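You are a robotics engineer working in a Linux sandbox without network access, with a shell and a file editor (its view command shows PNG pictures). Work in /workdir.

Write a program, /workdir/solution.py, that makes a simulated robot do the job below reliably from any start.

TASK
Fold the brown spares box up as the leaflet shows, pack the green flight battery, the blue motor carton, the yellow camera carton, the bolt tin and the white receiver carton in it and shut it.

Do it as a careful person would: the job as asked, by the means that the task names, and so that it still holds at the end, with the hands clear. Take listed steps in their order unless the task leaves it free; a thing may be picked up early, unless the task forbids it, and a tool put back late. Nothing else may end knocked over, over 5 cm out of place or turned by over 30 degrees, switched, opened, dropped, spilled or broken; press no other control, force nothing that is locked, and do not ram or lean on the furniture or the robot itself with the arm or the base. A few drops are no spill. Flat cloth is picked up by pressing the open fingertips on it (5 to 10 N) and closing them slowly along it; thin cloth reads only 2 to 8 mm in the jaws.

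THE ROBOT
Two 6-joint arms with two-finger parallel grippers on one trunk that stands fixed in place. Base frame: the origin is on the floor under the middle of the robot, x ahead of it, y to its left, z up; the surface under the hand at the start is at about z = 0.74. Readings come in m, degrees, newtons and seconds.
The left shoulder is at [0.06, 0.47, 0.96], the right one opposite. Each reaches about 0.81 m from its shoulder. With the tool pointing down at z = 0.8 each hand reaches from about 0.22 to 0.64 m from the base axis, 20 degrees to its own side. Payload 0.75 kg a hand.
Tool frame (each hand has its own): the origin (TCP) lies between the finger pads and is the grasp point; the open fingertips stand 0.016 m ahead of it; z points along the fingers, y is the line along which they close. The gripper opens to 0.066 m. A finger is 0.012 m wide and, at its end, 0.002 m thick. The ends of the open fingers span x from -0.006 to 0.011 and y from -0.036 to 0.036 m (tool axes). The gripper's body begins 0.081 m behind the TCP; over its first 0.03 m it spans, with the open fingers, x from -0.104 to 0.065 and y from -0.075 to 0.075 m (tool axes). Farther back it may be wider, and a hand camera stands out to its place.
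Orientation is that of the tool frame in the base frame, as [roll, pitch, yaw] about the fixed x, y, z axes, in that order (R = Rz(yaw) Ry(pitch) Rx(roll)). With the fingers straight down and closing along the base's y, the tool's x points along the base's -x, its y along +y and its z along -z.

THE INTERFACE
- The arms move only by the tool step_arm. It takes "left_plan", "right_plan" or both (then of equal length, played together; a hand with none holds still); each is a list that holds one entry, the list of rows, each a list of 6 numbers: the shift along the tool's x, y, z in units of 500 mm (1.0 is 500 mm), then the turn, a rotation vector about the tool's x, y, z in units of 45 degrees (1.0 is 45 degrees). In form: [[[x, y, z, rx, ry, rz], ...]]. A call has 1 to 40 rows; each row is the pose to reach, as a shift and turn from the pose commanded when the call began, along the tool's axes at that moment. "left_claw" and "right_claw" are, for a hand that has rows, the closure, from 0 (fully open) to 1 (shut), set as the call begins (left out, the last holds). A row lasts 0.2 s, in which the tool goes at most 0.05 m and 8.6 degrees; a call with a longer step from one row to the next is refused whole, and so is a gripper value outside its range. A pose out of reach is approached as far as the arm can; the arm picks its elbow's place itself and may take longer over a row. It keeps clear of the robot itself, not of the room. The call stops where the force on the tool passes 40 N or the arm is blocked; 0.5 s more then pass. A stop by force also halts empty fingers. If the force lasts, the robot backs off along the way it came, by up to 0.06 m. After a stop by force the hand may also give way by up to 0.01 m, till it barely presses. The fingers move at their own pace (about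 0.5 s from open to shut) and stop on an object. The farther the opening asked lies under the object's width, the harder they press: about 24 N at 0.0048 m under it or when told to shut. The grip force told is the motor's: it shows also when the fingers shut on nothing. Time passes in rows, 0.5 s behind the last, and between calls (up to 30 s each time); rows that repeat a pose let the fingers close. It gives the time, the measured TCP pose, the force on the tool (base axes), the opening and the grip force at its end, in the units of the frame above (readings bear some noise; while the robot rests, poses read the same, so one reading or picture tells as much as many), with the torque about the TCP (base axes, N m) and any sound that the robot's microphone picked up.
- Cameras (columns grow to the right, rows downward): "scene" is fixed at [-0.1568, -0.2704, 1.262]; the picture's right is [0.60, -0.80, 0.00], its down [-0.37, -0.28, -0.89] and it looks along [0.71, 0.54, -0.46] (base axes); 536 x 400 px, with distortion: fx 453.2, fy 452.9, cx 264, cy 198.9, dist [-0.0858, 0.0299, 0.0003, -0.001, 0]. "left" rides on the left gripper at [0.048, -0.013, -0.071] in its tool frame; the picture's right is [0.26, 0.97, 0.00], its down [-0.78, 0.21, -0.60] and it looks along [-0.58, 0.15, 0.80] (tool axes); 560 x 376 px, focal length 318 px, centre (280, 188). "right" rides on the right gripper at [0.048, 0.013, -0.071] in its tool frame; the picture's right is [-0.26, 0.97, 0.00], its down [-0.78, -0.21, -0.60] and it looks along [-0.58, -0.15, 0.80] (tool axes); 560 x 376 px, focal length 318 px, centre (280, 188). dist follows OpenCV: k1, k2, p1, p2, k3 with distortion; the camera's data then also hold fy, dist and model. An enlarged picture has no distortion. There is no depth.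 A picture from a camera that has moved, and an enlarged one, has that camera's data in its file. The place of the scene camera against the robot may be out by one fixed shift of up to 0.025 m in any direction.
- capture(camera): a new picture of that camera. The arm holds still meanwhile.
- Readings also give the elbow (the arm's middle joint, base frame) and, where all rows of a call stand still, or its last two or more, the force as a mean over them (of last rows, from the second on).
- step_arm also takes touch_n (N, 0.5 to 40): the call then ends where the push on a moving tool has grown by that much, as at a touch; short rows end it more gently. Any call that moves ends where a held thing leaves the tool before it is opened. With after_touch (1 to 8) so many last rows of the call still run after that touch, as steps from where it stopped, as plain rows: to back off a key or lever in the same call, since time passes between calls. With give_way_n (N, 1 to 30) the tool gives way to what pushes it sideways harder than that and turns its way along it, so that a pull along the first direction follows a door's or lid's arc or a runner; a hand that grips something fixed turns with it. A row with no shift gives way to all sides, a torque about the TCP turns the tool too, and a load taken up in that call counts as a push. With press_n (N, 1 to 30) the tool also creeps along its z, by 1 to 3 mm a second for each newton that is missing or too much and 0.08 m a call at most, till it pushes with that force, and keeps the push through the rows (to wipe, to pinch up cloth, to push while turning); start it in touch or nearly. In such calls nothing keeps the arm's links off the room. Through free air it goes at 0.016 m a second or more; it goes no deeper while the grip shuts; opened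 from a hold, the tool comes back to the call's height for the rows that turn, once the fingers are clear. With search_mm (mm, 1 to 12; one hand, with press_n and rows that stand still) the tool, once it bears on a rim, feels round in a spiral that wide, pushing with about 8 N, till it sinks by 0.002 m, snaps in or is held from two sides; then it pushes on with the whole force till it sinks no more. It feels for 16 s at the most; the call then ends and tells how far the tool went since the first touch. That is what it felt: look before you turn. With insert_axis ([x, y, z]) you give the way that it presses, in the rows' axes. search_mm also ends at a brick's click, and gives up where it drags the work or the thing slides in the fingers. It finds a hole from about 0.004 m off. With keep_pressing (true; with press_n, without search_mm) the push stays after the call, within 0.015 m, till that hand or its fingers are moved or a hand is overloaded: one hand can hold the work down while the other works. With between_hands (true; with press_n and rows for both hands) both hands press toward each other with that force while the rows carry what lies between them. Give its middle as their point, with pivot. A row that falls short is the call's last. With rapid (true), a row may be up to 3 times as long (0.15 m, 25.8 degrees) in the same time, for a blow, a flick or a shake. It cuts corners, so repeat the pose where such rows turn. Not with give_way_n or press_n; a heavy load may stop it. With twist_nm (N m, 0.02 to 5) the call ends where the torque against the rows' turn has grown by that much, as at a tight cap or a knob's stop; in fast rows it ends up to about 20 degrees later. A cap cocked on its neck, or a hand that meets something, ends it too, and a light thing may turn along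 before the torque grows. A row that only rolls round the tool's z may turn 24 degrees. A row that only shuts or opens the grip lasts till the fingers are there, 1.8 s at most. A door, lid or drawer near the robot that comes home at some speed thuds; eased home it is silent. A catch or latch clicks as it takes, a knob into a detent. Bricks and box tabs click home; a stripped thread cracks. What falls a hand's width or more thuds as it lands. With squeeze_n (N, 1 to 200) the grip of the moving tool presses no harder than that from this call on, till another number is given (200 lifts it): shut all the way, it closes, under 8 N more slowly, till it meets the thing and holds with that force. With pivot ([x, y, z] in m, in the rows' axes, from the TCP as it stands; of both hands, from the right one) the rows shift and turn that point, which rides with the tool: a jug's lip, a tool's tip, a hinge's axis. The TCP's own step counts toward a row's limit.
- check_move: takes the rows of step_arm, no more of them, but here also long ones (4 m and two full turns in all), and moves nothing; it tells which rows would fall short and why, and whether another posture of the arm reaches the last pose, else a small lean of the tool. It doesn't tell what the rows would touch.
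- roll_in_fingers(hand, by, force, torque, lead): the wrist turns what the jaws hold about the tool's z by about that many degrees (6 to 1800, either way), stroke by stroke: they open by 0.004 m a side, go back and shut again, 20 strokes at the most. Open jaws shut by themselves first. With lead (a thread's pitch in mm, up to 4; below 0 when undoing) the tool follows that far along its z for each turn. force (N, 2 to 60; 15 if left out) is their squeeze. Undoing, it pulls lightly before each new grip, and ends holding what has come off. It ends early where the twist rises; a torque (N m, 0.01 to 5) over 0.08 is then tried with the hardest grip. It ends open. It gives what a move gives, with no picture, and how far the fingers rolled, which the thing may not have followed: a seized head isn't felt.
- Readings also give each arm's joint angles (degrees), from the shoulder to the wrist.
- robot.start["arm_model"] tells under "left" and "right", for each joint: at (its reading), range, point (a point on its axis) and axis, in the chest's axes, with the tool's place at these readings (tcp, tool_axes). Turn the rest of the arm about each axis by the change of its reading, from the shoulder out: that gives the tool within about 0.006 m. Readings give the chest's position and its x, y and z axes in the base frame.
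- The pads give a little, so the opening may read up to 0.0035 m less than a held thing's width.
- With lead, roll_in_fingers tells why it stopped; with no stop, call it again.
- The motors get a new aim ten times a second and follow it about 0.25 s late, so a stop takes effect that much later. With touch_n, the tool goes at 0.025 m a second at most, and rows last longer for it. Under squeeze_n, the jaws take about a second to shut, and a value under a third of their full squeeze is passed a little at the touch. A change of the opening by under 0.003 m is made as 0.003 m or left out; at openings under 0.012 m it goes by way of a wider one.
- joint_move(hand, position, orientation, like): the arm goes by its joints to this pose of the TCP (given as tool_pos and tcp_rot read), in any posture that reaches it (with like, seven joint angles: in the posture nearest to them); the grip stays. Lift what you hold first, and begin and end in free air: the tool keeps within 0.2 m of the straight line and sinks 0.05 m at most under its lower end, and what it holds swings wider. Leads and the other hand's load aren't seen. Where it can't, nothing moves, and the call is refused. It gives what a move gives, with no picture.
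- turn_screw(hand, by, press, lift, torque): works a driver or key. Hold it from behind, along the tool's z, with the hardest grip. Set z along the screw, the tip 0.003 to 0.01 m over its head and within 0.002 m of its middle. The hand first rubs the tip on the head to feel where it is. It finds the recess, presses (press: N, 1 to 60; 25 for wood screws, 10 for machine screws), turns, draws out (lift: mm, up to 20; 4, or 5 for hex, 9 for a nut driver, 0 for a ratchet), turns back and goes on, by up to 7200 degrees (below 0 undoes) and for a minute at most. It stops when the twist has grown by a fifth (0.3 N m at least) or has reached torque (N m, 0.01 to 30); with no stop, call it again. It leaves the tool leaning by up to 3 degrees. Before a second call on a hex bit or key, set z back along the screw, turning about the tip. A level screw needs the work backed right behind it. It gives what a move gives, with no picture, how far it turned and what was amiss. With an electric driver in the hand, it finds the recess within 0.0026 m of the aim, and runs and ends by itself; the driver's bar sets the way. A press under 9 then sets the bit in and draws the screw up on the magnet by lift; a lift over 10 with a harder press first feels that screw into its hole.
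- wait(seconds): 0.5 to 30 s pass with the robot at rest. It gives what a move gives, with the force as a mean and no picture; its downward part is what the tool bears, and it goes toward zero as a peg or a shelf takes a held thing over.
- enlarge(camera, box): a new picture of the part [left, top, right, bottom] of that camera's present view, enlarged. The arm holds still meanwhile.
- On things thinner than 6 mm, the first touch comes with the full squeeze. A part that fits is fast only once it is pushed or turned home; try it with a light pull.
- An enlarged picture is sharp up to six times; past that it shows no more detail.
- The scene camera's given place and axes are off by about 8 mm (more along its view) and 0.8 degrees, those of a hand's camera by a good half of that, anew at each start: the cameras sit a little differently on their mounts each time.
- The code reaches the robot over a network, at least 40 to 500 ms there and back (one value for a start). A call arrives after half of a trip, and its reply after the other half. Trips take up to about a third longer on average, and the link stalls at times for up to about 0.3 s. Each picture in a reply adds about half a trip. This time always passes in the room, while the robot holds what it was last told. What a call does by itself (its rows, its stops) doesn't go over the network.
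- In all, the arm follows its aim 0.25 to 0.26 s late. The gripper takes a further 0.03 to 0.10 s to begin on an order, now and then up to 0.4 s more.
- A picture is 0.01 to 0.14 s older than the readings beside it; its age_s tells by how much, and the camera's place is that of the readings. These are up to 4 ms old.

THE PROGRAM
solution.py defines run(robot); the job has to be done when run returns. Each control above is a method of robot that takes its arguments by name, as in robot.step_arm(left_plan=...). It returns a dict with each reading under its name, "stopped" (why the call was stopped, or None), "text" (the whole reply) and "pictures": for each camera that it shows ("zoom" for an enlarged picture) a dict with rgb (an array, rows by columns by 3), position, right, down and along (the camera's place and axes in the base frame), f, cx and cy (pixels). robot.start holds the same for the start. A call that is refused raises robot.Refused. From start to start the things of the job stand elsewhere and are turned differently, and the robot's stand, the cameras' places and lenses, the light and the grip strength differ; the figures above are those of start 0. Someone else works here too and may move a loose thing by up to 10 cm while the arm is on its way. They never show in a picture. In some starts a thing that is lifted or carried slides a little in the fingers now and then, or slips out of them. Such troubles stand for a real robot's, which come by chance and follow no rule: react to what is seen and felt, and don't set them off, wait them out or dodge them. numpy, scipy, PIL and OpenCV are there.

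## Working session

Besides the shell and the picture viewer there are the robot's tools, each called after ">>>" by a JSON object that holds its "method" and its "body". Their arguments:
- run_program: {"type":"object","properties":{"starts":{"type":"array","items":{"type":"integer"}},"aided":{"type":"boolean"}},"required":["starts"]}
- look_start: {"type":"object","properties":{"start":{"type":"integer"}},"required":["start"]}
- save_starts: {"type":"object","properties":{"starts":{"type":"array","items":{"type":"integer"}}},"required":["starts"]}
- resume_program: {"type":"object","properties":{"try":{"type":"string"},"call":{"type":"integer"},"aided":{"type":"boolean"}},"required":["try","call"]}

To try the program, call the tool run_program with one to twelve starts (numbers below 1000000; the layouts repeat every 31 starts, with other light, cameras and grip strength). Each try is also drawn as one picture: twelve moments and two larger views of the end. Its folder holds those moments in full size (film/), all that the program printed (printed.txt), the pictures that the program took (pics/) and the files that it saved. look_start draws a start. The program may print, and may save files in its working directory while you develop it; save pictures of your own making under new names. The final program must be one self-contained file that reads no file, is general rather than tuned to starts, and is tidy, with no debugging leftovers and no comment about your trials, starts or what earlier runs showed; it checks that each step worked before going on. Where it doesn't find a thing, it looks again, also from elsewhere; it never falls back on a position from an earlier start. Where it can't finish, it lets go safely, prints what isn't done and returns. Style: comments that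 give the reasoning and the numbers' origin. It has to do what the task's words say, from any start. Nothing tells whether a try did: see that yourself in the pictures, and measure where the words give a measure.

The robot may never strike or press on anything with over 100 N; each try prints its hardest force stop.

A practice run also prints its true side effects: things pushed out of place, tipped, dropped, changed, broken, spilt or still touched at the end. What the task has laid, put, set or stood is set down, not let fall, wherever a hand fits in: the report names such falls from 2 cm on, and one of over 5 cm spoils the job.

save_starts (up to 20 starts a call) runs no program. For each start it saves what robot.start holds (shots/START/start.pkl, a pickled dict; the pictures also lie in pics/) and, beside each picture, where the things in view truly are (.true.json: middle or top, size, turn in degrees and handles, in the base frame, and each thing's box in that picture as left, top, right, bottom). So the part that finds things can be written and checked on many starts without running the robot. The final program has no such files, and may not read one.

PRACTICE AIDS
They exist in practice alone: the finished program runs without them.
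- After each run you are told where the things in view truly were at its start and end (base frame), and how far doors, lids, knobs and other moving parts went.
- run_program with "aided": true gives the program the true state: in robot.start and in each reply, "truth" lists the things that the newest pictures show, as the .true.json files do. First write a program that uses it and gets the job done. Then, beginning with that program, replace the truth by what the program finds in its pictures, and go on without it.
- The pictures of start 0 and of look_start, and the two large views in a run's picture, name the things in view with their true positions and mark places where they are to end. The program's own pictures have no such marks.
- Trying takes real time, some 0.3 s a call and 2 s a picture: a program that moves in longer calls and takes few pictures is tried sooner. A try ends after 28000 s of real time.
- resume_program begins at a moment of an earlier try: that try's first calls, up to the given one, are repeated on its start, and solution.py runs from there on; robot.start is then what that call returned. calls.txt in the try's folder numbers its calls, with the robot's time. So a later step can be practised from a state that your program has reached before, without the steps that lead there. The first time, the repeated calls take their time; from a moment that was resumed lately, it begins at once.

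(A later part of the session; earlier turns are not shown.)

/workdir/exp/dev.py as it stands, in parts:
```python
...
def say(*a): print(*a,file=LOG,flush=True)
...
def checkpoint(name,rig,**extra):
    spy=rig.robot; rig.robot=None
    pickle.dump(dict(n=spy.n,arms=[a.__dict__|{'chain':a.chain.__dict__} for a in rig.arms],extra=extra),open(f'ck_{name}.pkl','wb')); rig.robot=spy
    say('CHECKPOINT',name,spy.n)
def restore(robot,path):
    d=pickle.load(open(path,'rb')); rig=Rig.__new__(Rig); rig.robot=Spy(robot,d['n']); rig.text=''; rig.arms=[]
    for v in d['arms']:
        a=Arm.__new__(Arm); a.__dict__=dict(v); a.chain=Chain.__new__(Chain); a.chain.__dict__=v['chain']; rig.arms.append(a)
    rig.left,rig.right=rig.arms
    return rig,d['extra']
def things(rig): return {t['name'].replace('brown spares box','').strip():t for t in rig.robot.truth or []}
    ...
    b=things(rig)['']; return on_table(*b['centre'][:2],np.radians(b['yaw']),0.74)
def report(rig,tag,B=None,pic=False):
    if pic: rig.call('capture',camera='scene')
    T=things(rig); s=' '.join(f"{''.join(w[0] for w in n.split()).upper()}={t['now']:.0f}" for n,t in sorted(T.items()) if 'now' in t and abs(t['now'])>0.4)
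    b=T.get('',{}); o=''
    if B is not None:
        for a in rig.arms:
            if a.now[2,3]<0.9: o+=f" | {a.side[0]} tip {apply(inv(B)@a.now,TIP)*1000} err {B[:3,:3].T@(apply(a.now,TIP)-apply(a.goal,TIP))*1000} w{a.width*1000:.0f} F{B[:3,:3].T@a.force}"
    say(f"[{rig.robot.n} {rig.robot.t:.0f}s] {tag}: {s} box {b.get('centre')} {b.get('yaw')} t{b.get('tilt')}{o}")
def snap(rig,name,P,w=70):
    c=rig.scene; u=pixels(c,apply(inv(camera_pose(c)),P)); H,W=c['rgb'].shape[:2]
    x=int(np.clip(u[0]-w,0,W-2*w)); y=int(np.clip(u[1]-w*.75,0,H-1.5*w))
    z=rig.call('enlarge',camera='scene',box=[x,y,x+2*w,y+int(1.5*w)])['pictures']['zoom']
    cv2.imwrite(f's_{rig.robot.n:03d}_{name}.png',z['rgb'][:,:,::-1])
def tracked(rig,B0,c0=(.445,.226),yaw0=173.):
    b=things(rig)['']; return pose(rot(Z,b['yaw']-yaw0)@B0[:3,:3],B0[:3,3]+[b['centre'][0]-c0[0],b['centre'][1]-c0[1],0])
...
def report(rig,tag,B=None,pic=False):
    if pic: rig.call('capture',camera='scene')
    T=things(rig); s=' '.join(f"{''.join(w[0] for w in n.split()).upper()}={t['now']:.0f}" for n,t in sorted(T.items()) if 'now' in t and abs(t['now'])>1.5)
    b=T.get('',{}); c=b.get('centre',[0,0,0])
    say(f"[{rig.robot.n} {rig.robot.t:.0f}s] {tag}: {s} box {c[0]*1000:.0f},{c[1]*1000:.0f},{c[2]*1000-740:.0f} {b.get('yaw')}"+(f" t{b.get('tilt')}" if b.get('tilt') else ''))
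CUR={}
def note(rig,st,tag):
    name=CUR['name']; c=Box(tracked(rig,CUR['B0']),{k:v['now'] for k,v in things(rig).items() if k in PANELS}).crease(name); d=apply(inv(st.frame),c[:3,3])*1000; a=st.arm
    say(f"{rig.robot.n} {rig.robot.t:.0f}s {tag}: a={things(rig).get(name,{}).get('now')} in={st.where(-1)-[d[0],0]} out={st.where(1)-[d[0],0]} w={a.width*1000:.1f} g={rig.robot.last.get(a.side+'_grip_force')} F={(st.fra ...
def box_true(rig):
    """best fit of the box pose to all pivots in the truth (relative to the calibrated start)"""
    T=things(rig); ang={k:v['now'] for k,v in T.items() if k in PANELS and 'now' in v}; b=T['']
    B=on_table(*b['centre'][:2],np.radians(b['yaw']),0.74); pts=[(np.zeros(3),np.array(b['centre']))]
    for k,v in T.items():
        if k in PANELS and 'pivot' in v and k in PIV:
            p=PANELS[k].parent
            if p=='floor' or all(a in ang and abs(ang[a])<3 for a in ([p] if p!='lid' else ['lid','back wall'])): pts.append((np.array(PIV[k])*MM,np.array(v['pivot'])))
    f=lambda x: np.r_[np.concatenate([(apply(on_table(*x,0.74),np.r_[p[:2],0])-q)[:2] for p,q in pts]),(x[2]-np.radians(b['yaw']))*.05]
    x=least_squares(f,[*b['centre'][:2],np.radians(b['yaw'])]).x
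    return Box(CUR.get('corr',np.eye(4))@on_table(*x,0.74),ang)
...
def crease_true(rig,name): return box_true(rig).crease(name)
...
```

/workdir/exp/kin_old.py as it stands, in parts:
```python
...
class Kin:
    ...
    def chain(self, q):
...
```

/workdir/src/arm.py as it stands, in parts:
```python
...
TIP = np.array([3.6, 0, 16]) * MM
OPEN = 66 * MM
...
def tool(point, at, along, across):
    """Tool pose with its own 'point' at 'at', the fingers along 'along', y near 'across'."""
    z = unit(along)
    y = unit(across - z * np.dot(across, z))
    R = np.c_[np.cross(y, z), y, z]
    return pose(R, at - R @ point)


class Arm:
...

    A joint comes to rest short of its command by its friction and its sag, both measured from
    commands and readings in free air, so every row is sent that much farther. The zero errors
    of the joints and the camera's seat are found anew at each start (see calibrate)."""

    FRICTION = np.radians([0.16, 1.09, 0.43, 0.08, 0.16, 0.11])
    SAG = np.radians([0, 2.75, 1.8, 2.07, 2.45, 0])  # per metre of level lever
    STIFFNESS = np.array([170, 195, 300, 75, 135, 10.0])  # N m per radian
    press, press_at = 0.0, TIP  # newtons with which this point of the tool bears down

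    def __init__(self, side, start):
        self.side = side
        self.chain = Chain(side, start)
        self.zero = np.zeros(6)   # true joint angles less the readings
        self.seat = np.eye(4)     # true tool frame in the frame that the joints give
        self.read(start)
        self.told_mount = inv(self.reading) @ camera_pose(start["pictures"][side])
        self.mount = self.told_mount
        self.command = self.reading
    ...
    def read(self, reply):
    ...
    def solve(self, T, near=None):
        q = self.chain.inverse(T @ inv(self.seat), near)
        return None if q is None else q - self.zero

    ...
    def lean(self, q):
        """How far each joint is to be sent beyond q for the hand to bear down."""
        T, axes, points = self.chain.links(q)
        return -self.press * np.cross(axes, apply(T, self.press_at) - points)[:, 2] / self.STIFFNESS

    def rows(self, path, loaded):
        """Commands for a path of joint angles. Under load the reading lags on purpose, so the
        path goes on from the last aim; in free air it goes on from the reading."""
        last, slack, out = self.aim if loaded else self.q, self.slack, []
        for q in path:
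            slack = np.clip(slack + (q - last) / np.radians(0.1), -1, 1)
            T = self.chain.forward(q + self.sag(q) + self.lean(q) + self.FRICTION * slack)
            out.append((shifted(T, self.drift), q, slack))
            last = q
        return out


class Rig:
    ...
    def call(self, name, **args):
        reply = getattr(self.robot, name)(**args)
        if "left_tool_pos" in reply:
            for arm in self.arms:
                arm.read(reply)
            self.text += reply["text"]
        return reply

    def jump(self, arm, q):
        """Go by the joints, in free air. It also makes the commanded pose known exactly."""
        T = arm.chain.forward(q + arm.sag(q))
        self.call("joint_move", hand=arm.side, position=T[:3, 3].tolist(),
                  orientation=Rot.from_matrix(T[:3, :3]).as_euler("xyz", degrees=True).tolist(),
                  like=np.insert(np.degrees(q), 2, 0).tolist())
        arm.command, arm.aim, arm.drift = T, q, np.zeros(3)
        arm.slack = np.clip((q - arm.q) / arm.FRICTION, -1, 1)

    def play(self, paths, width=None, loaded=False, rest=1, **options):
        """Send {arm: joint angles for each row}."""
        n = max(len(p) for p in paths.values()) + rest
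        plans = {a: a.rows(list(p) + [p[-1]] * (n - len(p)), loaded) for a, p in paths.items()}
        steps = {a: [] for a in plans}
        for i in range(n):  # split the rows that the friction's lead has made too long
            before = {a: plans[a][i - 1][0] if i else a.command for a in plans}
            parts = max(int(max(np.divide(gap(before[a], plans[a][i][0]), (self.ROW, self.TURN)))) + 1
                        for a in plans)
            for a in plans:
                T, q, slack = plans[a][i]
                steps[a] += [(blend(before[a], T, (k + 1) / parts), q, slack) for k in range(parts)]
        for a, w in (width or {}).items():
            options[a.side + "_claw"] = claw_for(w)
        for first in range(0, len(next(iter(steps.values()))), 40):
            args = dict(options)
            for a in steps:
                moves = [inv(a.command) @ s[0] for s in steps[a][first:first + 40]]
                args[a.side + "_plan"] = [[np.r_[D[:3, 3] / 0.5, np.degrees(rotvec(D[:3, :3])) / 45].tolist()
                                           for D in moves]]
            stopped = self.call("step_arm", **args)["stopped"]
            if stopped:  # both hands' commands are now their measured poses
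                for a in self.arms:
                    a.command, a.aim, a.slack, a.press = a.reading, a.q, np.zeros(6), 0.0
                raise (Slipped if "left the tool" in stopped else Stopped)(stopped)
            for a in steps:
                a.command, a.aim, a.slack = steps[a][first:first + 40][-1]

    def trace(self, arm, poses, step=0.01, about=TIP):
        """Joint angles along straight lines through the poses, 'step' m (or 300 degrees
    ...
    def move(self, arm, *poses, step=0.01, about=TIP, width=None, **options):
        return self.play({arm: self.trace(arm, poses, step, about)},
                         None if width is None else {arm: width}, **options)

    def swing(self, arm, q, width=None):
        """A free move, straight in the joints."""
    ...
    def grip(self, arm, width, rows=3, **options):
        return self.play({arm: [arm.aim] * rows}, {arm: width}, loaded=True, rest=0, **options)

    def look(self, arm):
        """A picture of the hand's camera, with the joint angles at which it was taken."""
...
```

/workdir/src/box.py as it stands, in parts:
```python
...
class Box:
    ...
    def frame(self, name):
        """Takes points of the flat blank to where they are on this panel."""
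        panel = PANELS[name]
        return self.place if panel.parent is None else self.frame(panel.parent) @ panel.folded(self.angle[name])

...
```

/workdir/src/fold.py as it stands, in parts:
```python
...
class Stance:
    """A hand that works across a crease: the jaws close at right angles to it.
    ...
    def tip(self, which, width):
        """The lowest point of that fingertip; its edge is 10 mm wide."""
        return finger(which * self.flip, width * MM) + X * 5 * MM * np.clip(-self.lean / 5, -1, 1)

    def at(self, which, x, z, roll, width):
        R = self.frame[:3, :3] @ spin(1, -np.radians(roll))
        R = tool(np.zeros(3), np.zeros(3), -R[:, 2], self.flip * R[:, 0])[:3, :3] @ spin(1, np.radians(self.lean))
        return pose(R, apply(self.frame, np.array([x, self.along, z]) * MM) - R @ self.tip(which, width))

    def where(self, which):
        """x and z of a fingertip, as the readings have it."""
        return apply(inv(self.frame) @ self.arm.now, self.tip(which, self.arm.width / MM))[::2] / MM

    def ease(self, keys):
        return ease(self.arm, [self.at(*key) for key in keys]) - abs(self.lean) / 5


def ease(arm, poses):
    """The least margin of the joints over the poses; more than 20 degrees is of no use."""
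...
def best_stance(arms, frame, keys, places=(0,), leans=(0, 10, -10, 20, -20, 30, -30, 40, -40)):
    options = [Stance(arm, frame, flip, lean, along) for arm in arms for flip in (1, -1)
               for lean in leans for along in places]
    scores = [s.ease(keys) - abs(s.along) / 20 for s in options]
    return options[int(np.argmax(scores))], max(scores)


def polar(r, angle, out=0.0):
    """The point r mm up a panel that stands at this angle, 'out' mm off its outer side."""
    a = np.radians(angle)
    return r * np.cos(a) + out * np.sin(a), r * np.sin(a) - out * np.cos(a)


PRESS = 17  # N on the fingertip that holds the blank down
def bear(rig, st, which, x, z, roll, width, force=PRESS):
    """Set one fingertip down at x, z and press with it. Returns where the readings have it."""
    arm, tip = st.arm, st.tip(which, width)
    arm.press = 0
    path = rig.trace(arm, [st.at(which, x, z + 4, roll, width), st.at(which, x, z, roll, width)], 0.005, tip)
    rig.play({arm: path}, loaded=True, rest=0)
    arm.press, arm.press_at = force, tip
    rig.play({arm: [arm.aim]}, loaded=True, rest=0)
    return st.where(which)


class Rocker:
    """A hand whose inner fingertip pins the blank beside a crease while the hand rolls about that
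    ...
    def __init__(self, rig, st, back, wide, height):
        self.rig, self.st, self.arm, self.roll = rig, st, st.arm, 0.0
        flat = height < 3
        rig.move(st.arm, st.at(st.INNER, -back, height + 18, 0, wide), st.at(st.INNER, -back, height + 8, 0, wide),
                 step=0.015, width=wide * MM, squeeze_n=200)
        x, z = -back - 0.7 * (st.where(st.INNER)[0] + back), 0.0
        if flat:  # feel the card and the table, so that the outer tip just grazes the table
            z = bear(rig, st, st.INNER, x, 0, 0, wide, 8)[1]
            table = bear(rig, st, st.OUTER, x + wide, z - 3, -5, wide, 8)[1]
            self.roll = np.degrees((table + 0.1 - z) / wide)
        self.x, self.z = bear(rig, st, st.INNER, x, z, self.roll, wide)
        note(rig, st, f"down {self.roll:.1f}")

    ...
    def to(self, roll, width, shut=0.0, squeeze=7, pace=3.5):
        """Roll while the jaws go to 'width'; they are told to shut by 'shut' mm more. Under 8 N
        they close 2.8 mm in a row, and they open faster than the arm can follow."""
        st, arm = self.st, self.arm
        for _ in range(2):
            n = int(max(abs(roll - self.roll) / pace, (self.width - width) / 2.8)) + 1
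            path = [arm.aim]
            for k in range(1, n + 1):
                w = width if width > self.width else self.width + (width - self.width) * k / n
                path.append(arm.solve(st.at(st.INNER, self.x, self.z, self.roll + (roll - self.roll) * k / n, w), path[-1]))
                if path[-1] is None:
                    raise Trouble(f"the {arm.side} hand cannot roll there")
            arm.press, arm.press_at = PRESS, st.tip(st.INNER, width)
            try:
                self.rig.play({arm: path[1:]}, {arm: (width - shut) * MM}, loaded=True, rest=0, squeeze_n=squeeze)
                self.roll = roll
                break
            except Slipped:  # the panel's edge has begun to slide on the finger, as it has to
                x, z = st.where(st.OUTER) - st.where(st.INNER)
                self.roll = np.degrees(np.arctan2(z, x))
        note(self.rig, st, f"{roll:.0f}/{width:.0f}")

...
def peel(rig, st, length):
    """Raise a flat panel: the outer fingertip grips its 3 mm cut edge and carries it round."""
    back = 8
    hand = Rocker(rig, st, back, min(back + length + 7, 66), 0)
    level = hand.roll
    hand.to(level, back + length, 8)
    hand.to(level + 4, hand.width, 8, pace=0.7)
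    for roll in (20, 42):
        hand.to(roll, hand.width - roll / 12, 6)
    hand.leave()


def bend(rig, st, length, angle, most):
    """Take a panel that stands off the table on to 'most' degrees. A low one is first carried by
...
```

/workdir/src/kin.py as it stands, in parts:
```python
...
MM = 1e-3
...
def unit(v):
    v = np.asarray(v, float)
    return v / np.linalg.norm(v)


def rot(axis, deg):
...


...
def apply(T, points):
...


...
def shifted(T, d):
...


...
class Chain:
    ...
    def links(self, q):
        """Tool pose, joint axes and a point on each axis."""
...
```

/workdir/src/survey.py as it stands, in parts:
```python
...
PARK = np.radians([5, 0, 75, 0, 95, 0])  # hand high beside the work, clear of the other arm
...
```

```bash
cd /workdir && cat > exp/e20.py <<'E'
from dev import *
def note(*a): pass
def run(robot):
    rig,x=restore(robot,'/workdir/runs/026_start6/ck_cal.pkl'); CUR['corr']=x['corr']; rig.scene=x['scene']
    L,R=rig.arms; rig.call('capture',camera='scene')
    for name,flip,lean,vs in (('right side',1,15,((7,0,3.5),(7,3,3.5),(11,0,3.5),(11,3,3.5),(7,0,1.2))),('left side',1,20,((7,3,3.5),(11,0,3.5),(11,3,3.5),(11,3,1.2)))):
        st=Stance(L,crease_true(rig,name),flip,lean); A=lambda: things(rig)[name]['now']
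        rig.swing(L,L.solve(st.at(-1,-10,70,0,66)),width=OPEN); rig.look(L)
        for sq,bias,pace in vs:
            st.frame=crease_true(rig,name); s=f'{name} sq{sq} b{bias} p{pace} a0={A()}'
            f=lambda: f" | {A()} g{rig.robot.last['left_grip_force']} F{(st.frame[:3,:3].T@L.force)[::2].round()}"
            try:
                h=Rocker(rig,st,8,66,0); lv=h.roll; s+=f' lv{lv:.1f} out{st.where(1)[0]:.0f}'
                h.to(lv,59.5,8,sq); h.x-=bias; s+=f()
                h.to(lv+4,h.width,8,sq,pace=.7); s+=f()
                h.to(lv+13,h.width-.5,8,sq,pace=pace); s+=f()
                h.to(2,h.width,8,sq); h.x+=bias; h.to(2,66,0,200); L.press=0
            except Stopped: rig.grip(L,OPEN,rows=1,squeeze_n=200)
            say(s); rig.move(L,st.at(-1,-8,20,0,66))
            if A()>1: rig.move(L,st.at(-1,-30,20,-8,66),st.at(1,35,-4,-8,66),st.at(1,35,20,-8,66),step=.008)
        rig.move(L,st.at(-1,-10,70,0,66))
E
./b exp/e20.py
```

```text
(no output)
```

>>> {"method": "resume_program", "body": {"try": "026_start6", "call": 33, "aided": true}}

```text
start 6: the program ran to its end; ended at 258 s after 126 calls; force stops 1, the hardest at 40 N; side effects: none; picture: runs/034_start6/film.png
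truly, at the start (base frame, m): brown spares box middle [0.454, 0.377, 0.741], turned 167.0 degrees; green flight battery middle [0.484, -0.095, 0.76], turned -89.0 degrees; brown spares box inside top [0.454, 0.375, 0.743], turned 167.0 degrees; blue motor carton middle [0.354, -0.08, 0.759], turned -88.0 degrees; yellow camera carton middle [0.419, -0.132, 0.759], turned -97.0 degrees; bolt tin middle [0.544, -0.144, 0.756], turned -92.0 degrees; white receiver carton middle [0.59, -0.081, 0.756], turned -98.0 degrees; picking board middle [0.469, -0.107, 0.743], turned -92.0 degrees; brown spares box back wall middle [0.428, 0.263, 0.741], turned to -0.0 degrees (shut 90.0, open 0.0); video goggles middle [0.414, -0.29, 0.766], turned -90.0 degrees; brown spares box lid flap middle [0.378, 0.049, 0.741], turned to 0.0 degrees (shut 90.0, open 0.0); brown spares box lid middle [0.402, 0.154, 0.741], turned to 0.0 degrees (shut 90.0, open 0.0); brown spares box right back ear middle [0.309, 0.291, 0.741], turned to 0.0 degrees (shut 90.0, open 0.0); brown spares box left back ear middle [0.547, 0.236, 0.741], turned to 0.0 degrees (shut 90.0, open 0.0); brown spares box right lid wing middle [0.293, 0.176, 0.741], turned to 0.0 degrees (shut 90.0, open 0.0); brown spares box left lid wing middle [0.511, 0.125, 0.741], turned to 0.0 degrees (shut 90.0, open 0.0)
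truly, at the end (base frame, m): brown spares box middle [0.423, 0.375, 0.741], turned 168.0 degrees; green flight battery middle [0.484, -0.095, 0.76], turned -89.0 degrees; brown spares box inside top [0.423, 0.373, 0.743], turned 168.0 degrees; blue motor carton middle [0.354, -0.08, 0.759], turned -88.0 degrees; yellow camera carton middle [0.419, -0.132, 0.759], turned -97.0 degrees; bolt tin middle [0.544, -0.144, 0.756], turned -92.0 degrees; white receiver carton middle [0.59, -0.081, 0.756], turned -98.0 degrees; brown spares box left side middle [0.543, 0.35, 0.742], turned to 0.3 degrees (shut 90.0, open 0.0); brown spares box left back ear middle [0.519, 0.235, 0.742], turned to 0.4 degrees (shut 90.0, open 0.0); brown spares box left front ear middle [0.567, 0.465, 0.742], turned to 0.3 degrees (shut 90.0, open 0.0); brown spares box back wall middle [0.399, 0.26, 0.742], turned to 0.0 degrees (shut 90.0, open 0.0); brown spares box front wall middle [0.447, 0.489, 0.742], turned to 0.1 degrees (shut 90.0, open 0.0); brown spares box wall top middle [0.453, 0.518, 0.742], turned to -0.0 degrees (shut 90.0, open 0.0); brown spares box inner wall middle [0.459, 0.546, 0.742], turned to -0.0 degrees (shut 90.0, open 0.0); brown spares box left lid wing middle [0.485, 0.124, 0.742], turned to 0.2 degrees (shut 90.0, open 0.0); box leaflet middle [0.771, 0.204, 0.873], turned -92.0 degrees
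truly, parts that move: brown spares box back wall turns from 90 (shut) to 0 (open) degrees: -0 at the start, -0 to 0.1 on the way, 0 at the end; brown spares box lid flap turns from 90 (shut) to 0 (open) degrees: 0 at the start, 0 to 0 on the way, 0 at the end; brown spares box lid turns from 90 (shut) to 0 (open) degrees: 0 at the start, 0 to 0 on the way, 0 at the end; brown spares box right back ear turns from 90 (shut) to 0 (open) degrees: 0 at the start, 0 to 0.1 on the way, 0.1 at the end; brown spares box left back ear turns from 90 (shut) to 0 (open) degrees: 0 at the start, 0 to 0.4 on the way, 0.4 at the end; brown spares box right lid wing turns from 90 (shut) to 0 (open) degrees: 0 at the start, 0 to 0.1 on the way, 0.1 at the end; brown spares box left lid wing turns from 90 (shut) to 0 (open) degrees: 0 at the start, 0 to 0.2 on the way, 0.2 at the end; brown spares box front wall turns from 90 (shut) to 0 (open) degrees: -0 at the start, -0 to 0.2 on the way, 0.1 at the end
```

```bash
cd /workdir && W=190 ./l
```

```text
runs/034_start6
right side sq7 b0 p3.5 a0=0.0 lv-2.1 out56 | 0.1 g6.4 F[ 9. 26.] | 4.7 g6.3 F[11. 26.] | 15.6 g6.0 F[12. 25.]
right side sq7 b3 p3.5 a0=0.0 lv-1.9 out56 | 0.6 g5.9 F[12. 29.] | 6.0 g6.7 F[16. 34.] | 16.8 g6.3 F[16. 30.]
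right side sq11 b0 p3.5 a0=1.1 lv-2.2 out56 | 1.3 g10.8 F[13. 27.] | 5.9 g10.3 F[14. 29.] | 16.6 g10.9 F[13. 28.]
 STOP 86 stopped in row 2 (left hand): the force on the tool passed its limit at 40 N (the readings are from after the stop); the commanded pose is now the mea
right side sq11 b3 p3.5 a0=1.9 lv-2.1 out56
right side sq7 b0 p1.2 a0=1.8 lv-2.2 out56 | 2.2 g6.3 F[14. 22.] | 6.4 g6.2 F[12. 21.] | 17.3 g5.6 F[11. 20.]
left side sq7 b3 p3.5 a0=0.0 lv-2.2 out58 | 0.2 g6.3 F[15. 9.] | 5.4 g6.8 F[17. 8.] | 0.0 g0.4 F[2. 9.]
left side sq11 b0 p3.5 a0=0.1 lv-2.7 out57 | 1.0 g7.6 F[19. 7.] | 5.0 g6.8 F[19. 6.] | 0.0 g0.0 F[15. 6.]
left side sq11 b3 p3.5 a0=0.2 lv-2.5 out57 | 1.6 g9.2 F[16. 7.] | 5.1 g6.3 F[17. 6.] | 0.0 g0.1 F[15. 7.]
left side sq11 b3 p1.2 a0=0.2 lv-2.8 out57 | 1.2 g8.0 F[19. 6.] | 5.1 g3.6 F[18. 7.] | 13.2 g9.3 F[16. 6.]
```

```bash
cd /workdir && python3 - <<'E'
s=open('src/arm.py').read()
s=s.replace('''    def rows(self, path, loaded):''','''    def lead(self, q, slack):
        """How far each joint is to be sent ahead for its friction. The shoulder's grows with the
        arm's weight on it; where the hand bears down, the table carries much of that."""
        wrist = self.chain.links(q)[2][3] - self.chain.shoulder
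        lead = self.FRICTION * slack
        lead[1] *= (0.33 + 1.8 * np.hypot(*wrist[:2])) * (1 - min(self.press / 17, 1) * (0.7 if slack[1] < 0 else 0.2))
        return lead

    def rows(self, path, loaded):''')
s=s.replace("self.lean(q) + self.FRICTION * slack)","self.lean(q) + self.lead(q, slack))")
s=s.replace("    press, press_at = 0.0, TIP  # newtons with which this point of the tool bears down\n","    press, press_at = 0.0, TIP  # newtons with which this point of the tool bears down\n    lost = False  # after a stop the commanded pose is known to some millimetres only\n")
s=s.replace("arm.command, arm.aim, arm.drift = T, q, np.zeros(3)","arm.command, arm.aim, arm.drift, arm.lost = T, q, np.zeros(3), False")
s=s.replace("a.command, a.aim, a.slack, a.press = a.reading, a.q, np.zeros(6), 0.0","a.command, a.aim, a.slack, a.press, a.lost = a.reading, a.q, np.zeros(6), 0.0, True")
open('src/arm.py','w').write(s)
s=open('src/fold.py').read()
s=s.replace('''        flat = height < 3
''','''        flat = height < 3
        if st.arm.lost:
            rig.jump(st.arm, st.arm.solve(st.at(st.INNER, -back, height + 55, 0, wide), st.arm.q))
''')
open('src/fold.py','w').write(s)
s=open('exp/e20.py').read()
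s=s.replace("(('right side',1,15,((7,0,3.5),(7,3,3.5),(11,0,3.5),(11,3,3.5),(7,0,1.2))),('left side',1,20,((7,3,3.5),(11,0,3.5),(11,3,3.5),(11,3,1.2))))","(('left side',1,20,((7,0,3.5),(11,0,3.5),(11,2,3.5),(7,2,3.5),(11,0,1.2))),('left side',-1,-20,((7,0,3.5),(11,0,3.5))),('left side',1,5,((7,0,3.5),(11,0,3.5))))")
s=s.replace("s=f'{name} sq","s=f'{lean} sq")
open('exp/e20.py','w').write(s)
E
./b exp/e20.py
```

```text
(no output)
```

>>> {"method": "resume_program", "body": {"try": "026_start6", "call": 33, "aided": true}}

```text
start 6: the program ran to its end; ended at 283 s after 135 calls; force stops 0; side effects: none; picture: runs/035_start6/film.png
truly, at the start (base frame, m): brown spares box middle [0.454, 0.377, 0.741], turned 167.0 degrees; green flight battery middle [0.484, -0.095, 0.76], turned -89.0 degrees; brown spares box inside top [0.454, 0.375, 0.743], turned 167.0 degrees; blue motor carton middle [0.354, -0.08, 0.759], turned -88.0 degrees; yellow camera carton middle [0.419, -0.132, 0.759], turned -97.0 degrees; bolt tin middle [0.544, -0.144, 0.756], turned -92.0 degrees; white receiver carton middle [0.59, -0.081, 0.756], turned -98.0 degrees; picking board middle [0.469, -0.107, 0.743], turned -92.0 degrees; brown spares box back wall middle [0.428, 0.263, 0.741], turned to -0.0 degrees (shut 90.0, open 0.0); video goggles middle [0.414, -0.29, 0.766], turned -90.0 degrees; brown spares box lid flap middle [0.378, 0.049, 0.741], turned to 0.0 degrees (shut 90.0, open 0.0); brown spares box lid middle [0.402, 0.154, 0.741], turned to 0.0 degrees (shut 90.0, open 0.0); brown spares box right back ear middle [0.309, 0.291, 0.741], turned to 0.0 degrees (shut 90.0, open 0.0); brown spares box left back ear middle [0.547, 0.236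, 0.741], turned to 0.0 degrees (shut 90.0, open 0.0); brown spares box right lid wing middle [0.293, 0.176, 0.741], turned to 0.0 degrees (shut 90.0, open 0.0); brown spares box left lid wing middle [0.511, 0.125, 0.741], turned to 0.0 degrees (shut 90.0, open 0.0)
truly, at the end (base frame, m): brown spares box middle [0.45, 0.379, 0.741], turned 167.0 degrees; green flight battery middle [0.484, -0.095, 0.76], turned -89.0 degrees; brown spares box inside top [0.45, 0.378, 0.743], turned 167.0 degrees; blue motor carton middle [0.354, -0.08, 0.759], turned -88.0 degrees; yellow camera carton middle [0.419, -0.132, 0.759], turned -97.0 degrees; bolt tin middle [0.544, -0.144, 0.756], turned -92.0 degrees; white receiver carton middle [0.59, -0.081, 0.756], turned -98.0 degrees; brown spares box left side middle [0.569, 0.351, 0.743], turned to 3.3 degrees (shut 90.0, open 0.0); brown spares box left back ear middle [0.542, 0.238, 0.743], turned to 0.3 degrees (shut 90.0, open 0.0); brown spares box left front ear middle [0.596, 0.466, 0.743], turned to 0.0 degrees (shut 90.0, open 0.0); brown spares box back wall middle [0.423, 0.265, 0.742], turned to 0.0 degrees (shut 90.0, open 0.0); brown spares box front wall middle [0.477, 0.494, 0.742], turned to 0.1 degrees (shut 90.0, open 0.0); brown spares box wall top middle [0.484, 0.522, 0.742], turned to -0.0 degrees (shut 90.0, open 0.0); brown spares box inner wall middle [0.491, 0.549, 0.742], turned to -0.0 degrees (shut 90.0, open 0.0); box leaflet middle [0.771, 0.204, 0.873], turned -92.0 degrees; brown spares box left lid wing middle [0.505, 0.127, 0.742], turned to 0.1 degrees (shut 90.0, open 0.0)
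truly, parts that move: brown spares box back wall turns from 90 (shut) to 0 (open) degrees: -0 at the start, -0 to 0.1 on the way, 0 at the end; brown spares box lid flap turns from 90 (shut) to 0 (open) degrees: 0 at the start, 0 to 0 on the way, 0 at the end; brown spares box lid turns from 90 (shut) to 0 (open) degrees: 0 at the start, 0 to 0 on the way, 0 at the end; brown spares box right back ear turns from 90 (shut) to 0 (open) degrees: 0 at the start, 0 to 0 on the way, 0 at the end; brown spares box left back ear turns from 90 (shut) to 0 (open) degrees: 0 at the start, 0 to 0.3 on the way, 0.3 at the end; brown spares box right lid wing turns from 90 (shut) to 0 (open) degrees: 0 at the start, 0 to 0 on the way, 0 at the end; brown spares box left lid wing turns from 90 (shut) to 0 (open) degrees: 0 at the start, 0 to 0.2 on the way, 0.1 at the end; brown spares box front wall turns from 90 (shut) to 0 (open) degrees: -0 at the start, -0 to 0.2 on the way, 0.1 at the end
```

```bash
cd /workdir && W=190 ./l
```

```text
runs/035_start6
20 sq7 b0 p3.5 a0=0.0 lv-2.5 out57 | 0.1 g5.8 F[14. 16.] | 4.9 g6.8 F[14. 16.] | 0.1 g1.2 F[ 2. 18.]
20 sq11 b0 p3.5 a0=0.2 lv-2.6 out60 | 0.4 g9.2 F[13. 16.] | 4.8 g10.7 F[16. 16.] | 15.0 g10.0 F[13. 18.]
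20 sq11 b2 p3.5 a0=-0.0 lv-2.2 out58 | 0.2 g11.0 F[14. 15.] | 5.8 g10.4 F[18. 14.] | 15.9 g9.3 F[15. 14.]
20 sq7 b2 p3.5 a0=0.0 lv-2.4 out58 | 0.4 g6.8 F[14. 16.] | 5.7 g5.7 F[15. 15.] | 16.4 g5.7 F[15. 14.]
20 sq11 b0 p1.2 a0=1.0 lv-2.3 out59 | 1.5 g10.1 F[15. 15.] | 6.4 g10.2 F[16. 14.] | 16.7 g9.3 F[13. 17.]
-20 sq7 b0 p3.5 a0=1.6 lv-2.5 out61 | 1.6 g5.8 F[ 6. 19.] | 6.6 g6.4 F[13. 16.] | 16.2 g6.5 F[15. 16.]
-20 sq11 b0 p3.5 a0=2.0 lv-2.3 out59 | 2.2 g9.6 F[15. 16.] | 6.8 g10.6 F[16. 15.] | 16.7 g9.1 F[15. 14.]
5 sq7 b0 p3.5 a0=2.2 lv-2.6 out59 | 2.3 g5.6 F[ 8. 18.] | 6.5 g6.6 F[14. 17.] | 17.2 g6.6 F[14. 16.]
5 sq11 b0 p3.5 a0=2.7 lv-2.4 out58 | 3.1 g9.6 F[15. 16.] | 7.9 g9.3 F[14. 16.] | 18.5 g10.0 F[12. 17.]
```

```bash
cd /workdir && python3 - <<'E'
s=open('src/fold.py').read()
s=s.replace('''    hand.to(level, back + length, 8)
    hand.to(level + 4, hand.width, 8, pace=0.7)
    for roll in (20, 42):
        hand.to(roll, hand.width - roll / 12, 6)
''','''    hand.to(level, back + length, 8, 11)
    hand.x -= 1.5  # a slight pull inward keeps the squeeze on the outer finger
    hand.to(level + 4, hand.width, 8, 11, pace=1)
    hand.to(20, hand.width - 1, 7, 11)
    hand.to(42, hand.width - 3.5, 4, 7)
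''')
s=s.replace('''def note(*a):''','''def pointer(arm, points, leans=(0, 10, 20, 30)):
    """Poses of the shut hand with its tip at the points, as upright as the arm's reach allows."""
    out = unit((np.mean(points, 0) - arm.chain.shoulder) * [1, 1, 0])
    options = [[tool(TIP, p, rot(np.cross(out, Z), lean) @ -Z, np.cross(Z, out)) for p in points] for lean in leans]
    return max(options, key=lambda poses: ease(arm, poses) - 20 * np.linalg.norm(poses[0][:2, 2]))


def sweep_ear(rig, arm, box, name, most):
    crease = box.crease(name)
    up = np.sign(crease[2, 1]) * 10
    ways = [polar(42, a, 10) for a in np.arange(box.angle[name] - 15, most + 1, 15)]
    points = [apply(crease, np.array([x, up, z]) * MM) for x, z in ways]
    poses = pointer(arm, [points[0] + Z * 0.045] + points + points[-2:-6:-1] + [points[-5] + Z * 0.045])
    rig.swing(arm, arm.solve(poses[0]), width=0)
    rig.move(arm, *poses[1:len(points) + 1], step=0.012)
    note(rig, Stance(arm, crease, 1, 0), "most")
    rig.move(arm, *poses[len(points) + 1:], step=0.02)


def note(*a):''')
open('src/fold.py','w').write(s)
s=open('exp/dev.py').read()
i=s.index('def report'); j=s.index('def snap')
s=s[:i]+s[j:]
i=s.index('def tracked'); j=s.index('def report')
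s=s[:i]+s[j:]
i=s.index('def note'); j=s.index('def box_true')
s=s[:i]+s[j:]
s=s.replace('''    say(f"{rig.robot.n} {rig.robot.t:.0f}s {tag}: a=''','''    CUR.setdefault('trail',[]).append(things(rig).get(name,{}).get('now'))
    print(file=DET,flush=True,end=f"\\n{rig.robot.n} {rig.robot.t:.0f}s {tag}: a=''')
s+='''
DET=open('detail.txt','w')
def trail(rig,tag): report(rig,f"{tag} {CUR.pop('trail',[])}")
KEYS=[(-1,-10,0,0,66),(-1,-10,0,44,50),(-1,-10,70,0,66)]
def crease_it(rig,name,length,goal,most,leans=(0,5,-5,10,-10,15,-15,20,-20),arms=None):
    CUR['name']=name; rig.call('capture',camera='scene')
    st,e=best_stance(arms or [rig.left],crease_true(rig,name),KEYS,leans=leans); say('==',name,st.flip,st.lean,round(e)); L=st.arm
    rig.swing(L,L.solve(st.at(-1,-10,90,0,66)),width=OPEN); rig.look(L); fails=0
    for i in range(5):
        st.frame=crease_true(rig,name); a=things(rig)[name]['now']
        if a>goal: break
        try:
            if a<5: peel(rig,st,length)
            else: bend(rig,st,length,a,most if a>62 else min(most,140))
        except Stopped:
            note(rig,st,'stopped'); rig.grip(L,OPEN,rows=1,squeeze_n=200); rig.move(L,shifted(L.now,Z*.03))
        rig.look(L); trail(rig,name); fails+=things(rig)[name]['now']<a+5
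        if fails>1: raise SystemExit
    rig.move(L,st.at(-1,-10,90,0,66))
'''
open('exp/dev.py','w').write(s)
E
cat > exp/e21.py <<'E'
from dev import *
def run(robot):
    rig,x=restore(robot,'/workdir/runs/026_start6/ck_cal.pkl'); CUR['corr']=x['corr']; rig.scene=x['scene']; L,R=rig.arms
    crease_it(rig,'left side',51.5,80,160); checkpoint('l',rig,**x)
    crease_it(rig,'right side',51.5,80,160); checkpoint('r',rig,**x)
    for name in ('right front ear','left front ear'):
        CUR['name']=name; rig.call('capture',camera='scene')
        sweep_ear(rig,L,box_true(rig),name,155); rig.call('capture',camera='scene'); trail(rig,name)
    rig.swing(L,PARK); checkpoint('e',rig,**x); snap(rig,'ears',box_true(rig).place[:3,3],70)
E
./b exp/e21.py
```

```text
(no output)
```

>>> {"method": "resume_program", "body": {"try": "026_start6", "call": 33, "aided": true}}

```text
start 6: the program ran to its end; ended at 160 s after 53 calls; force stops 0; side effects: none; picture: runs/036_start6/film.png
truly, at the start (base frame, m): brown spares box middle [0.454, 0.377, 0.741], turned 167.0 degrees; green flight battery middle [0.484, -0.095, 0.76], turned -89.0 degrees; brown spares box inside top [0.454, 0.375, 0.743], turned 167.0 degrees; blue motor carton middle [0.354, -0.08, 0.759], turned -88.0 degrees; yellow camera carton middle [0.419, -0.132, 0.759], turned -97.0 degrees; bolt tin middle [0.544, -0.144, 0.756], turned -92.0 degrees; white receiver carton middle [0.59, -0.081, 0.756], turned -98.0 degrees; picking board middle [0.469, -0.107, 0.743], turned -92.0 degrees; brown spares box back wall middle [0.428, 0.263, 0.741], turned to -0.0 degrees (shut 90.0, open 0.0); video goggles middle [0.414, -0.29, 0.766], turned -90.0 degrees; brown spares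 box lid flap middle [0.378, 0.049, 0.741], turned to 0.0 degrees (shut 90.0, open 0.0); brown spares box lid middle [0.402, 0.154, 0.741], turned to 0.0 degrees (shut 90.0, open 0.0); brown spares box right back ear middle [0.309, 0.291, 0.741], turned to 0.0 degrees (shut 90.0, open 0.0); brown spares box left back ear middle [0.547, 0.236, 0.741], turned to 0.0 degrees (shut 90.0, open 0.0); brown spares box right lid wing middle [0.293, 0.176, 0.741], turned to 0.0 degrees (shut 90.0, open 0.0); brown spares box left lid wing middle [0.511, 0.125, 0.741], turned to 0.0 degrees (shut 90.0, open 0.0)
truly, at the end (base frame, m): brown spares box middle [0.461, 0.378, 0.741], turned 167.0 degrees; green flight battery middle [0.484, -0.095, 0.76], turned -89.0 degrees; brown spares box inside top [0.461, 0.376, 0.743], turned 167.0 degrees; blue motor carton middle [0.354, -0.08, 0.759], turned -88.0 degrees; yellow camera carton middle [0.419, -0.132, 0.759], turned -97.0 degrees; bolt tin middle [0.544, -0.144, 0.756], turned -92.0 degrees; white receiver carton middle [0.59, -0.081, 0.756], turned -98.0 degrees; brown spares box left side middle [0.58, 0.35, 0.744], turned to 6.6 degrees (shut 90.0, open 0.0); brown spares box left back ear middle [0.553, 0.236, 0.744], turned to 0.1 degrees (shut 90.0, open 0.0); brown spares box left front ear middle [0.607, 0.464, 0.744], turned to -0.0 degrees (shut 90.0, open 0.0); brown spares box back wall middle [0.434, 0.264, 0.742], turned to 0.1 degrees (shut 90.0, open 0.0); brown spares box front wall middle [0.488, 0.492, 0.742], turned to 0.4 degrees (shut 90.0, open 0.0); brown spares box wall top middle [0.495, 0.52, 0.742], turned to -0.0 degrees (shut 90.0, open 0.0); brown spares box inner wall middle [0.502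, 0.548, 0.742], turned to -0.0 degrees (shut 90.0, open 0.0); brown spares box left lid wing middle [0.516, 0.126, 0.742], turned to 0.1 degrees (shut 90.0, open 0.0); box leaflet middle [0.771, 0.204, 0.873], turned -92.0 degrees
truly, parts that move: brown spares box back wall turns from 90 (shut) to 0 (open) degrees: -0 at the start, -0 to 0.1 on the way, 0.1 at the end; brown spares box lid flap turns from 90 (shut) to 0 (open) degrees: 0 at the start, 0 to 0 on the way, 0 at the end; brown spares box lid turns from 90 (shut) to 0 (open) degrees: 0 at the start, 0 to 0 on the way, 0 at the end; brown spares box right back ear turns from 90 (shut) to 0 (open) degrees: 0 at the start, 0 to 0 on the way, 0 at the end; brown spares box left back ear turns from 90 (shut) to 0 (open) degrees: 0 at the start, 0 to 0.1 on the way, 0.1 at the end; brown spares box right lid wing turns from 90 (shut) to 0 (open) degrees: 0 at the start, 0 to 0 on the way, 0 at the end; brown spares box left lid wing turns from 90 (shut) to 0 (open) degrees: 0 at the start, 0 to 0.1 on the way, 0.1 at the end; brown spares box front wall turns from 90 (shut) to 0 (open) degrees: -0 at the start, -0 to 0.4 on the way, 0.4 at the end
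```

```bash
cd /workdir && W=230 ./l 1 700
```

```text
runs/036_start6
== left side 1 20 12
[52 113s] left side [0.1, 0.3, 5.5, 5.5, 5.5, 5.5, 5.5, 5.5, 5.5]: LS=6 box 454,378,1 167.0
[69 137s] left side [5.5, 5.7, 6.8, 6.8, 6.8, 6.8, 6.8, 6.8, 6.8, 6.8, 6.8, 6.8, 6.8, 6.8]: LS=7 box 459,378,1 167.0
[86 160s] left side [6.8, 7.1, 6.6, 6.6, 6.6, 6.6, 6.6, 6.6, 6.6, 6.6, 6.6, 6.6, 6.6, 6.6]: LS=7 box 461,378,1 167.0
```

```bash
cd /workdir && head -16 runs/036_start6/detail.txt | sed 's/  */ /g' | cut -c1-120
```

```text
43 101s down -2.6: a=0.1 in=[-8.6 -0.5] out=[57.2 -3.1] w=65.9 g=0.1 F=[10. 24.] mv=2
44 102s -3/60: a=0.3 in=[-8.4 -0.4] out=[50.5 -2.8] w=58.9 g=10.8 F=[15. 14.] mv=3
45 104s 1/59: a=5.5 in=[-8.3 -0.1] out=[50.5 2. ] w=58.9 g=9.8 F=[18. 15.] mv=3
46 106s 20/58: a=5.5 in=[-8.3 0.7] out=[39.7 18.2] w=51.1 g=0.1 F=[10. 17.] mv=3
47 108s 42/48: a=5.5 in=[-9. 1.8] out=[21.6 29.1] w=41.0 g=0.0 F=[ 9. 14.] mv=4
48 109s 39/41: a=5.5 in=[-8.6 1.5] out=[22.7 27.2] w=40.6 g=0.2 F=[-1. 16.] mv=3
49 111s 11/55: a=5.5 in=[-8.5 0.2] out=[44.6 10.8] w=54.2 g=0.1 F=[-9. 21.] mv=2
50 112s 11/66: a=5.5 in=[-9.1 0. ] out=[55.6 12.4] w=65.9 g=0.0 F=[-11. 26.] mv=-0
51 113s left: a=5.5 in=[-8.6 12.2] out=[57.3 12.4] w=65.9 g=0.1 F=[-15. 2.] mv=-0
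55 117s down 0.0: a=5.5 in=[-9.5 -0.5] out=[56.4 -0.6] w=65.9 g=0.1 F=[-0. 24.] mv=1
56 118s 0/62: a=5.7 in=[-9.7 -0.4] out=[50.4 -0.4] w=60.1 g=5.6 F=[13. 17.] mv=1
57 120s 22/61: a=6.8 in=[-9.6 0.5] out=[43.3 21.6] w=56.9 g=0.0 F=[ 4. 20.] mv=1
58 122s 44/58: a=6.8 in=[-10.3 1.3] out=[29.7 39.7] w=55.4 g=0.2 F=[-2. 23.] mv=1
59 124s 44/43: a=6.8 in=[-10.6 0.7] out=[20.7 31.2] w=43.7 g=0.0 F=[ 6. 12.] mv=2
60 125s 44/32: a=6.8 in=[-12.2 1.2] out=[10.5 23.2] w=31.6 g=0.1 F=[-1. 26.] mv=4
```

```bash
cd /workdir && python3 - <<'E'
s=open('src/arm.py').read()
s=s.replace("return -self.press * np.cross(axes, apply(T, self.press_at) - points)[:, 2] / self.STIFFNESS","force = self.press * (self.drag - Z)\n        return np.cross(axes, apply(T, self.press_at) - points) @ force / self.STIFFNESS")
s=s.replace("    lost = False","    drag = np.zeros(3)  # how hard it pulls along the table meanwhile, as a share of that\n    lost = False")
open('src/arm.py','w').write(s)
E
cat > exp/e20.py <<'E'
from dev import *
def note(*a): pass
def run(robot):
    rig,x=restore(robot,'/workdir/runs/026_start6/ck_cal.pkl'); CUR['corr']=x['corr']; rig.scene=x['scene']
    L,R=rig.arms; rig.call('capture',camera='scene'); name='left side'
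    for flip,lean,vs in ((1,20,((11,.4),(7,.4),(15,.4),(11,0))),(1,0,((11,0),(11,.4))),(-1,-20,((11,0),(11,.4)))):
        st=Stance(L,crease_true(rig,name),flip,lean); A=lambda: things(rig)[name]['now']
        rig.swing(L,L.solve(st.at(-1,-10,70,0,66)),width=OPEN); rig.look(L)
        for sq,drag in vs:
            st.frame=crease_true(rig,name); s=f'{lean} sq{sq} d{drag} a0={A()}'
            f=lambda: f" | {A()} {st.where(-1)[0]:.0f} F{(st.frame[:3,:3].T@L.force).round()}"
            try:
                h=Rocker(rig,st,8,66,0); lv=h.roll; L.drag=-st.frame[:3,0]*drag
                h.to(lv,59.5,8,sq)
                h.to(lv+4,h.width,8,sq,pace=1); s+=f()
                for r in (12,18,24) if lean else (10,15,20): h.to(r,h.width-.5,8,sq); s+=f()
                s+=f" q4={np.degrees(L.q[4]):.0f}"
                L.drag=0*Z; h.to(2,h.width,8,sq,pace=6); h.to(2,66,0,200); L.press=0
            except Stopped: rig.grip(L,OPEN,rows=1,squeeze_n=200); L.drag=0*Z
            say(s); rig.move(L,st.at(-1,-8,25,0,66))
            if A()>1: rig.move(L,st.at(-1,-30,25,-8,66),st.at(1,40,-10,-8,66),st.at(1,40,20,-8,66),step=.01)
        rig.move(L,st.at(-1,-10,70,0,66))
E
./b exp/e20.py
```

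```text
(no output)
```

>>> {"method": "resume_program", "body": {"try": "026_start6", "call": 33, "aided": true}}

```text
start 6: the program ran to its end; ended at 287 s after 138 calls; force stops 0; side effects: none; picture: runs/037_start6/film.png
truly, at the start (base frame, m): brown spares box middle [0.454, 0.377, 0.741], turned 167.0 degrees; green flight battery middle [0.484, -0.095, 0.76], turned -89.0 degrees; brown spares box inside top [0.454, 0.375, 0.743], turned 167.0 degrees; blue motor carton middle [0.354, -0.08, 0.759], turned -88.0 degrees; yellow camera carton middle [0.419, -0.132, 0.759], turned -97.0 degrees; bolt tin middle [0.544, -0.144, 0.756], turned -92.0 degrees; white receiver carton middle [0.59, -0.081, 0.756], turned -98.0 degrees; picking board middle [0.469, -0.107, 0.743], turned -92.0 degrees; brown spares box back wall middle [0.428, 0.263, 0.741], turned to -0.0 degrees (shut 90.0, open 0.0); video goggles middle [0.414, -0.29, 0.766], turned -90.0 degrees; brown spares box lid flap middle [0.378, 0.049, 0.741], turned to 0.0 degrees (shut 90.0, open 0.0); brown spares box lid middle [0.402, 0.154, 0.741], turned to 0.0 degrees (shut 90.0, open 0.0); brown spares box right back ear middle [0.309, 0.291, 0.741], turned to 0.0 degrees (shut 90.0, open 0.0); brown spares box left back ear middle [0.547, 0.236, 0.741], turned to 0.0 degrees (shut 90.0, open 0.0); brown spares box right lid wing middle [0.293, 0.176, 0.741], turned to 0.0 degrees (shut 90.0, open 0.0); brown spares box left lid wing middle [0.511, 0.125, 0.741], turned to 0.0 degrees (shut 90.0, open 0.0)
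truly, at the end (base frame, m): brown spares box middle [0.401, 0.392, 0.741], turned 167.0 degrees; green flight battery middle [0.484, -0.095, 0.76], turned -89.0 degrees; brown spares box inside top [0.401, 0.39, 0.743], turned 167.0 degrees; blue motor carton middle [0.354, -0.08, 0.759], turned -88.0 degrees; yellow camera carton middle [0.419, -0.132, 0.759], turned -97.0 degrees; bolt tin middle [0.544, -0.144, 0.756], turned -92.0 degrees; white receiver carton middle [0.59, -0.081, 0.756], turned -98.0 degrees; brown spares box left side middle [0.518, 0.365, 0.751], turned to 21.7 degrees (shut 90.0, open 0.0); brown spares box left front ear middle [0.545, 0.479, 0.751], turned to 0.2 degrees (shut 90.0, open 0.0); brown spares box left back ear middle [0.491, 0.251, 0.751], turned to 0.1 degrees (shut 90.0, open 0.0); brown spares box front wall middle [0.428, 0.506, 0.742], turned to 0.2 degrees (shut 90.0, open 0.0); brown spares box back wall middle [0.374, 0.278, 0.742], turned to 0.0 degrees (shut 90.0, open 0.0); brown spares box wall top middle [0.434, 0.534, 0.742], turned to -0.1 degrees (shut 90.0, open 0.0); brown spares box inner wall middle [0.441, 0.562, 0.742], turned to -0.0 degrees (shut 90.0, open 0.0); brown spares box left lid wing middle [0.457, 0.14, 0.742], turned to 0.8 degrees (shut 90.0, open 0.0); brown spares box right side middle [0.282, 0.42, 0.742], turned to 0.2 degrees (shut 90.0, open 0.0)
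truly, parts that move: brown spares box back wall turns from 90 (shut) to 0 (open) degrees: -0 at the start, -0.2 to 0.2 on the way, 0 at the end; brown spares box lid flap turns from 90 (shut) to 0 (open) degrees: 0 at the start, 0 to 0 on the way, 0 at the end; brown spares box lid turns from 90 (shut) to 0 (open) degrees: 0 at the start, 0 to 0 on the way, 0 at the end; brown spares box right back ear turns from 90 (shut) to 0 (open) degrees: 0 at the start, 0 to 0 on the way, 0 at the end; brown spares box left back ear turns from 90 (shut) to 0 (open) degrees: 0 at the start, 0 to 0.1 on the way, 0.1 at the end; brown spares box right lid wing turns from 90 (shut) to 0 (open) degrees: 0 at the start, 0 to 0 on the way, 0 at the end; brown spares box left lid wing turns from 90 (shut) to 0 (open) degrees: 0 at the start, 0 to 0.9 on the way, 0.8 at the end; brown spares box front wall turns from 90 (shut) to 0 (open) degrees: -0 at the start, -0 to 1 on the way, 0.2 at the end
```

```bash
cd /workdir && W=190 ./l
```

```text
runs/037_start6
20 sq11 d0.4 a0=0.0 | 4.7 -7 F[20. -3. 17.] | 16.7 -7 F[17. -2. 18.] | 23.6 -7 F[16. -1. 19.] | 30.5 -6 F[17. -1. 19.] q4=31
20 sq7 d0.4 a0=8.2 | 12.9 -9 F[18. -1. 16.] | 25.3 -9 F[17. -2. 20.] | 32.6 -9 F[15. -1. 20.] | 39.6 -9 F[13. -1. 20.] q4=30
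20 sq15 d0.4 a0=12.0 | 17.3 -4 F[18. 0. 18.] | 28.1 -5 F[18. -1. 16.] | 34.1 -6 F[20. -1. 16.] | 40.0 -6 F[16. -2. 18.] q4=29
20 sq11 d0 a0=13.5 | 18.4 -4 F[15. -1. 15.] | 30.7 -2 F[16. 0. 12.] | 35.5 -1 F[16. -0. 13.] | 41.5 -3 F[15. -0. 14.] q4=27
0 sq11 d0 a0=14.3 | 19.4 -6 F[13. 1. 16.] | 29.9 -6 F[12. 1. 18.] | 35.4 -6 F[11. 1. 18.] | 40.3 -3 F[14. 0. 15.] q4=21
0 sq11 d0.4 a0=16.0 | 20.6 -6 F[18. -2. 17.] | 31.0 -6 F[17. -2. 17.] | 37.0 -6 F[17. -1. 19.] | 42.5 -6 F[15. -1. 20.] q4=20
-20 sq11 d0 a0=14.7 | 19.4 -4 F[14. -2. 15.] | 31.4 -2 F[16. -0. 13.] | 36.6 -2 F[16. 0. 12.] | 42.6 -3 F[15. -1. 13.] q4=26
-20 sq11 d0.4 a0=17.7 | 22.6 -7 F[19. -1. 16.] | 34.6 -8 F[17. -1. 17.] | 40.6 -7 F[15. 1. 14.] | 45.2 -6 F[10. -4. 25.] q4=26
```

```bash
cd /workdir && python3 - <<'E'
s=open('src/fold.py').read()
s=s.replace('''    hand.x -= 1.5  # a slight pull inward keeps the squeeze on the outer finger
''','')
s=s.replace('''            arm.press, arm.press_at = PRESS, st.tip(st.INNER, width)
''','''            arm.press, arm.press_at = PRESS, st.tip(st.INNER, width)
            # While the jaws squeeze, a pull inward moves their load from the pinning finger to the outer one.
            arm.drag = -st.frame[:3, 0] * (0.33 if shut else 0)
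''')
s=s.replace("    arm.press = 0\n    path = rig.trace(arm, [st.at(which","    arm.press, arm.drag = 0, np.zeros(3)\n    path = rig.trace(arm, [st.at(which")
s=s.replace("hand.to(42, hand.width - 3.5, 4, 7)","hand.to(42, hand.width - 3.5, 5, 9)")
open('src/fold.py','w').write(s)
E
./b exp/e21.py
```

```text
(no output)
```

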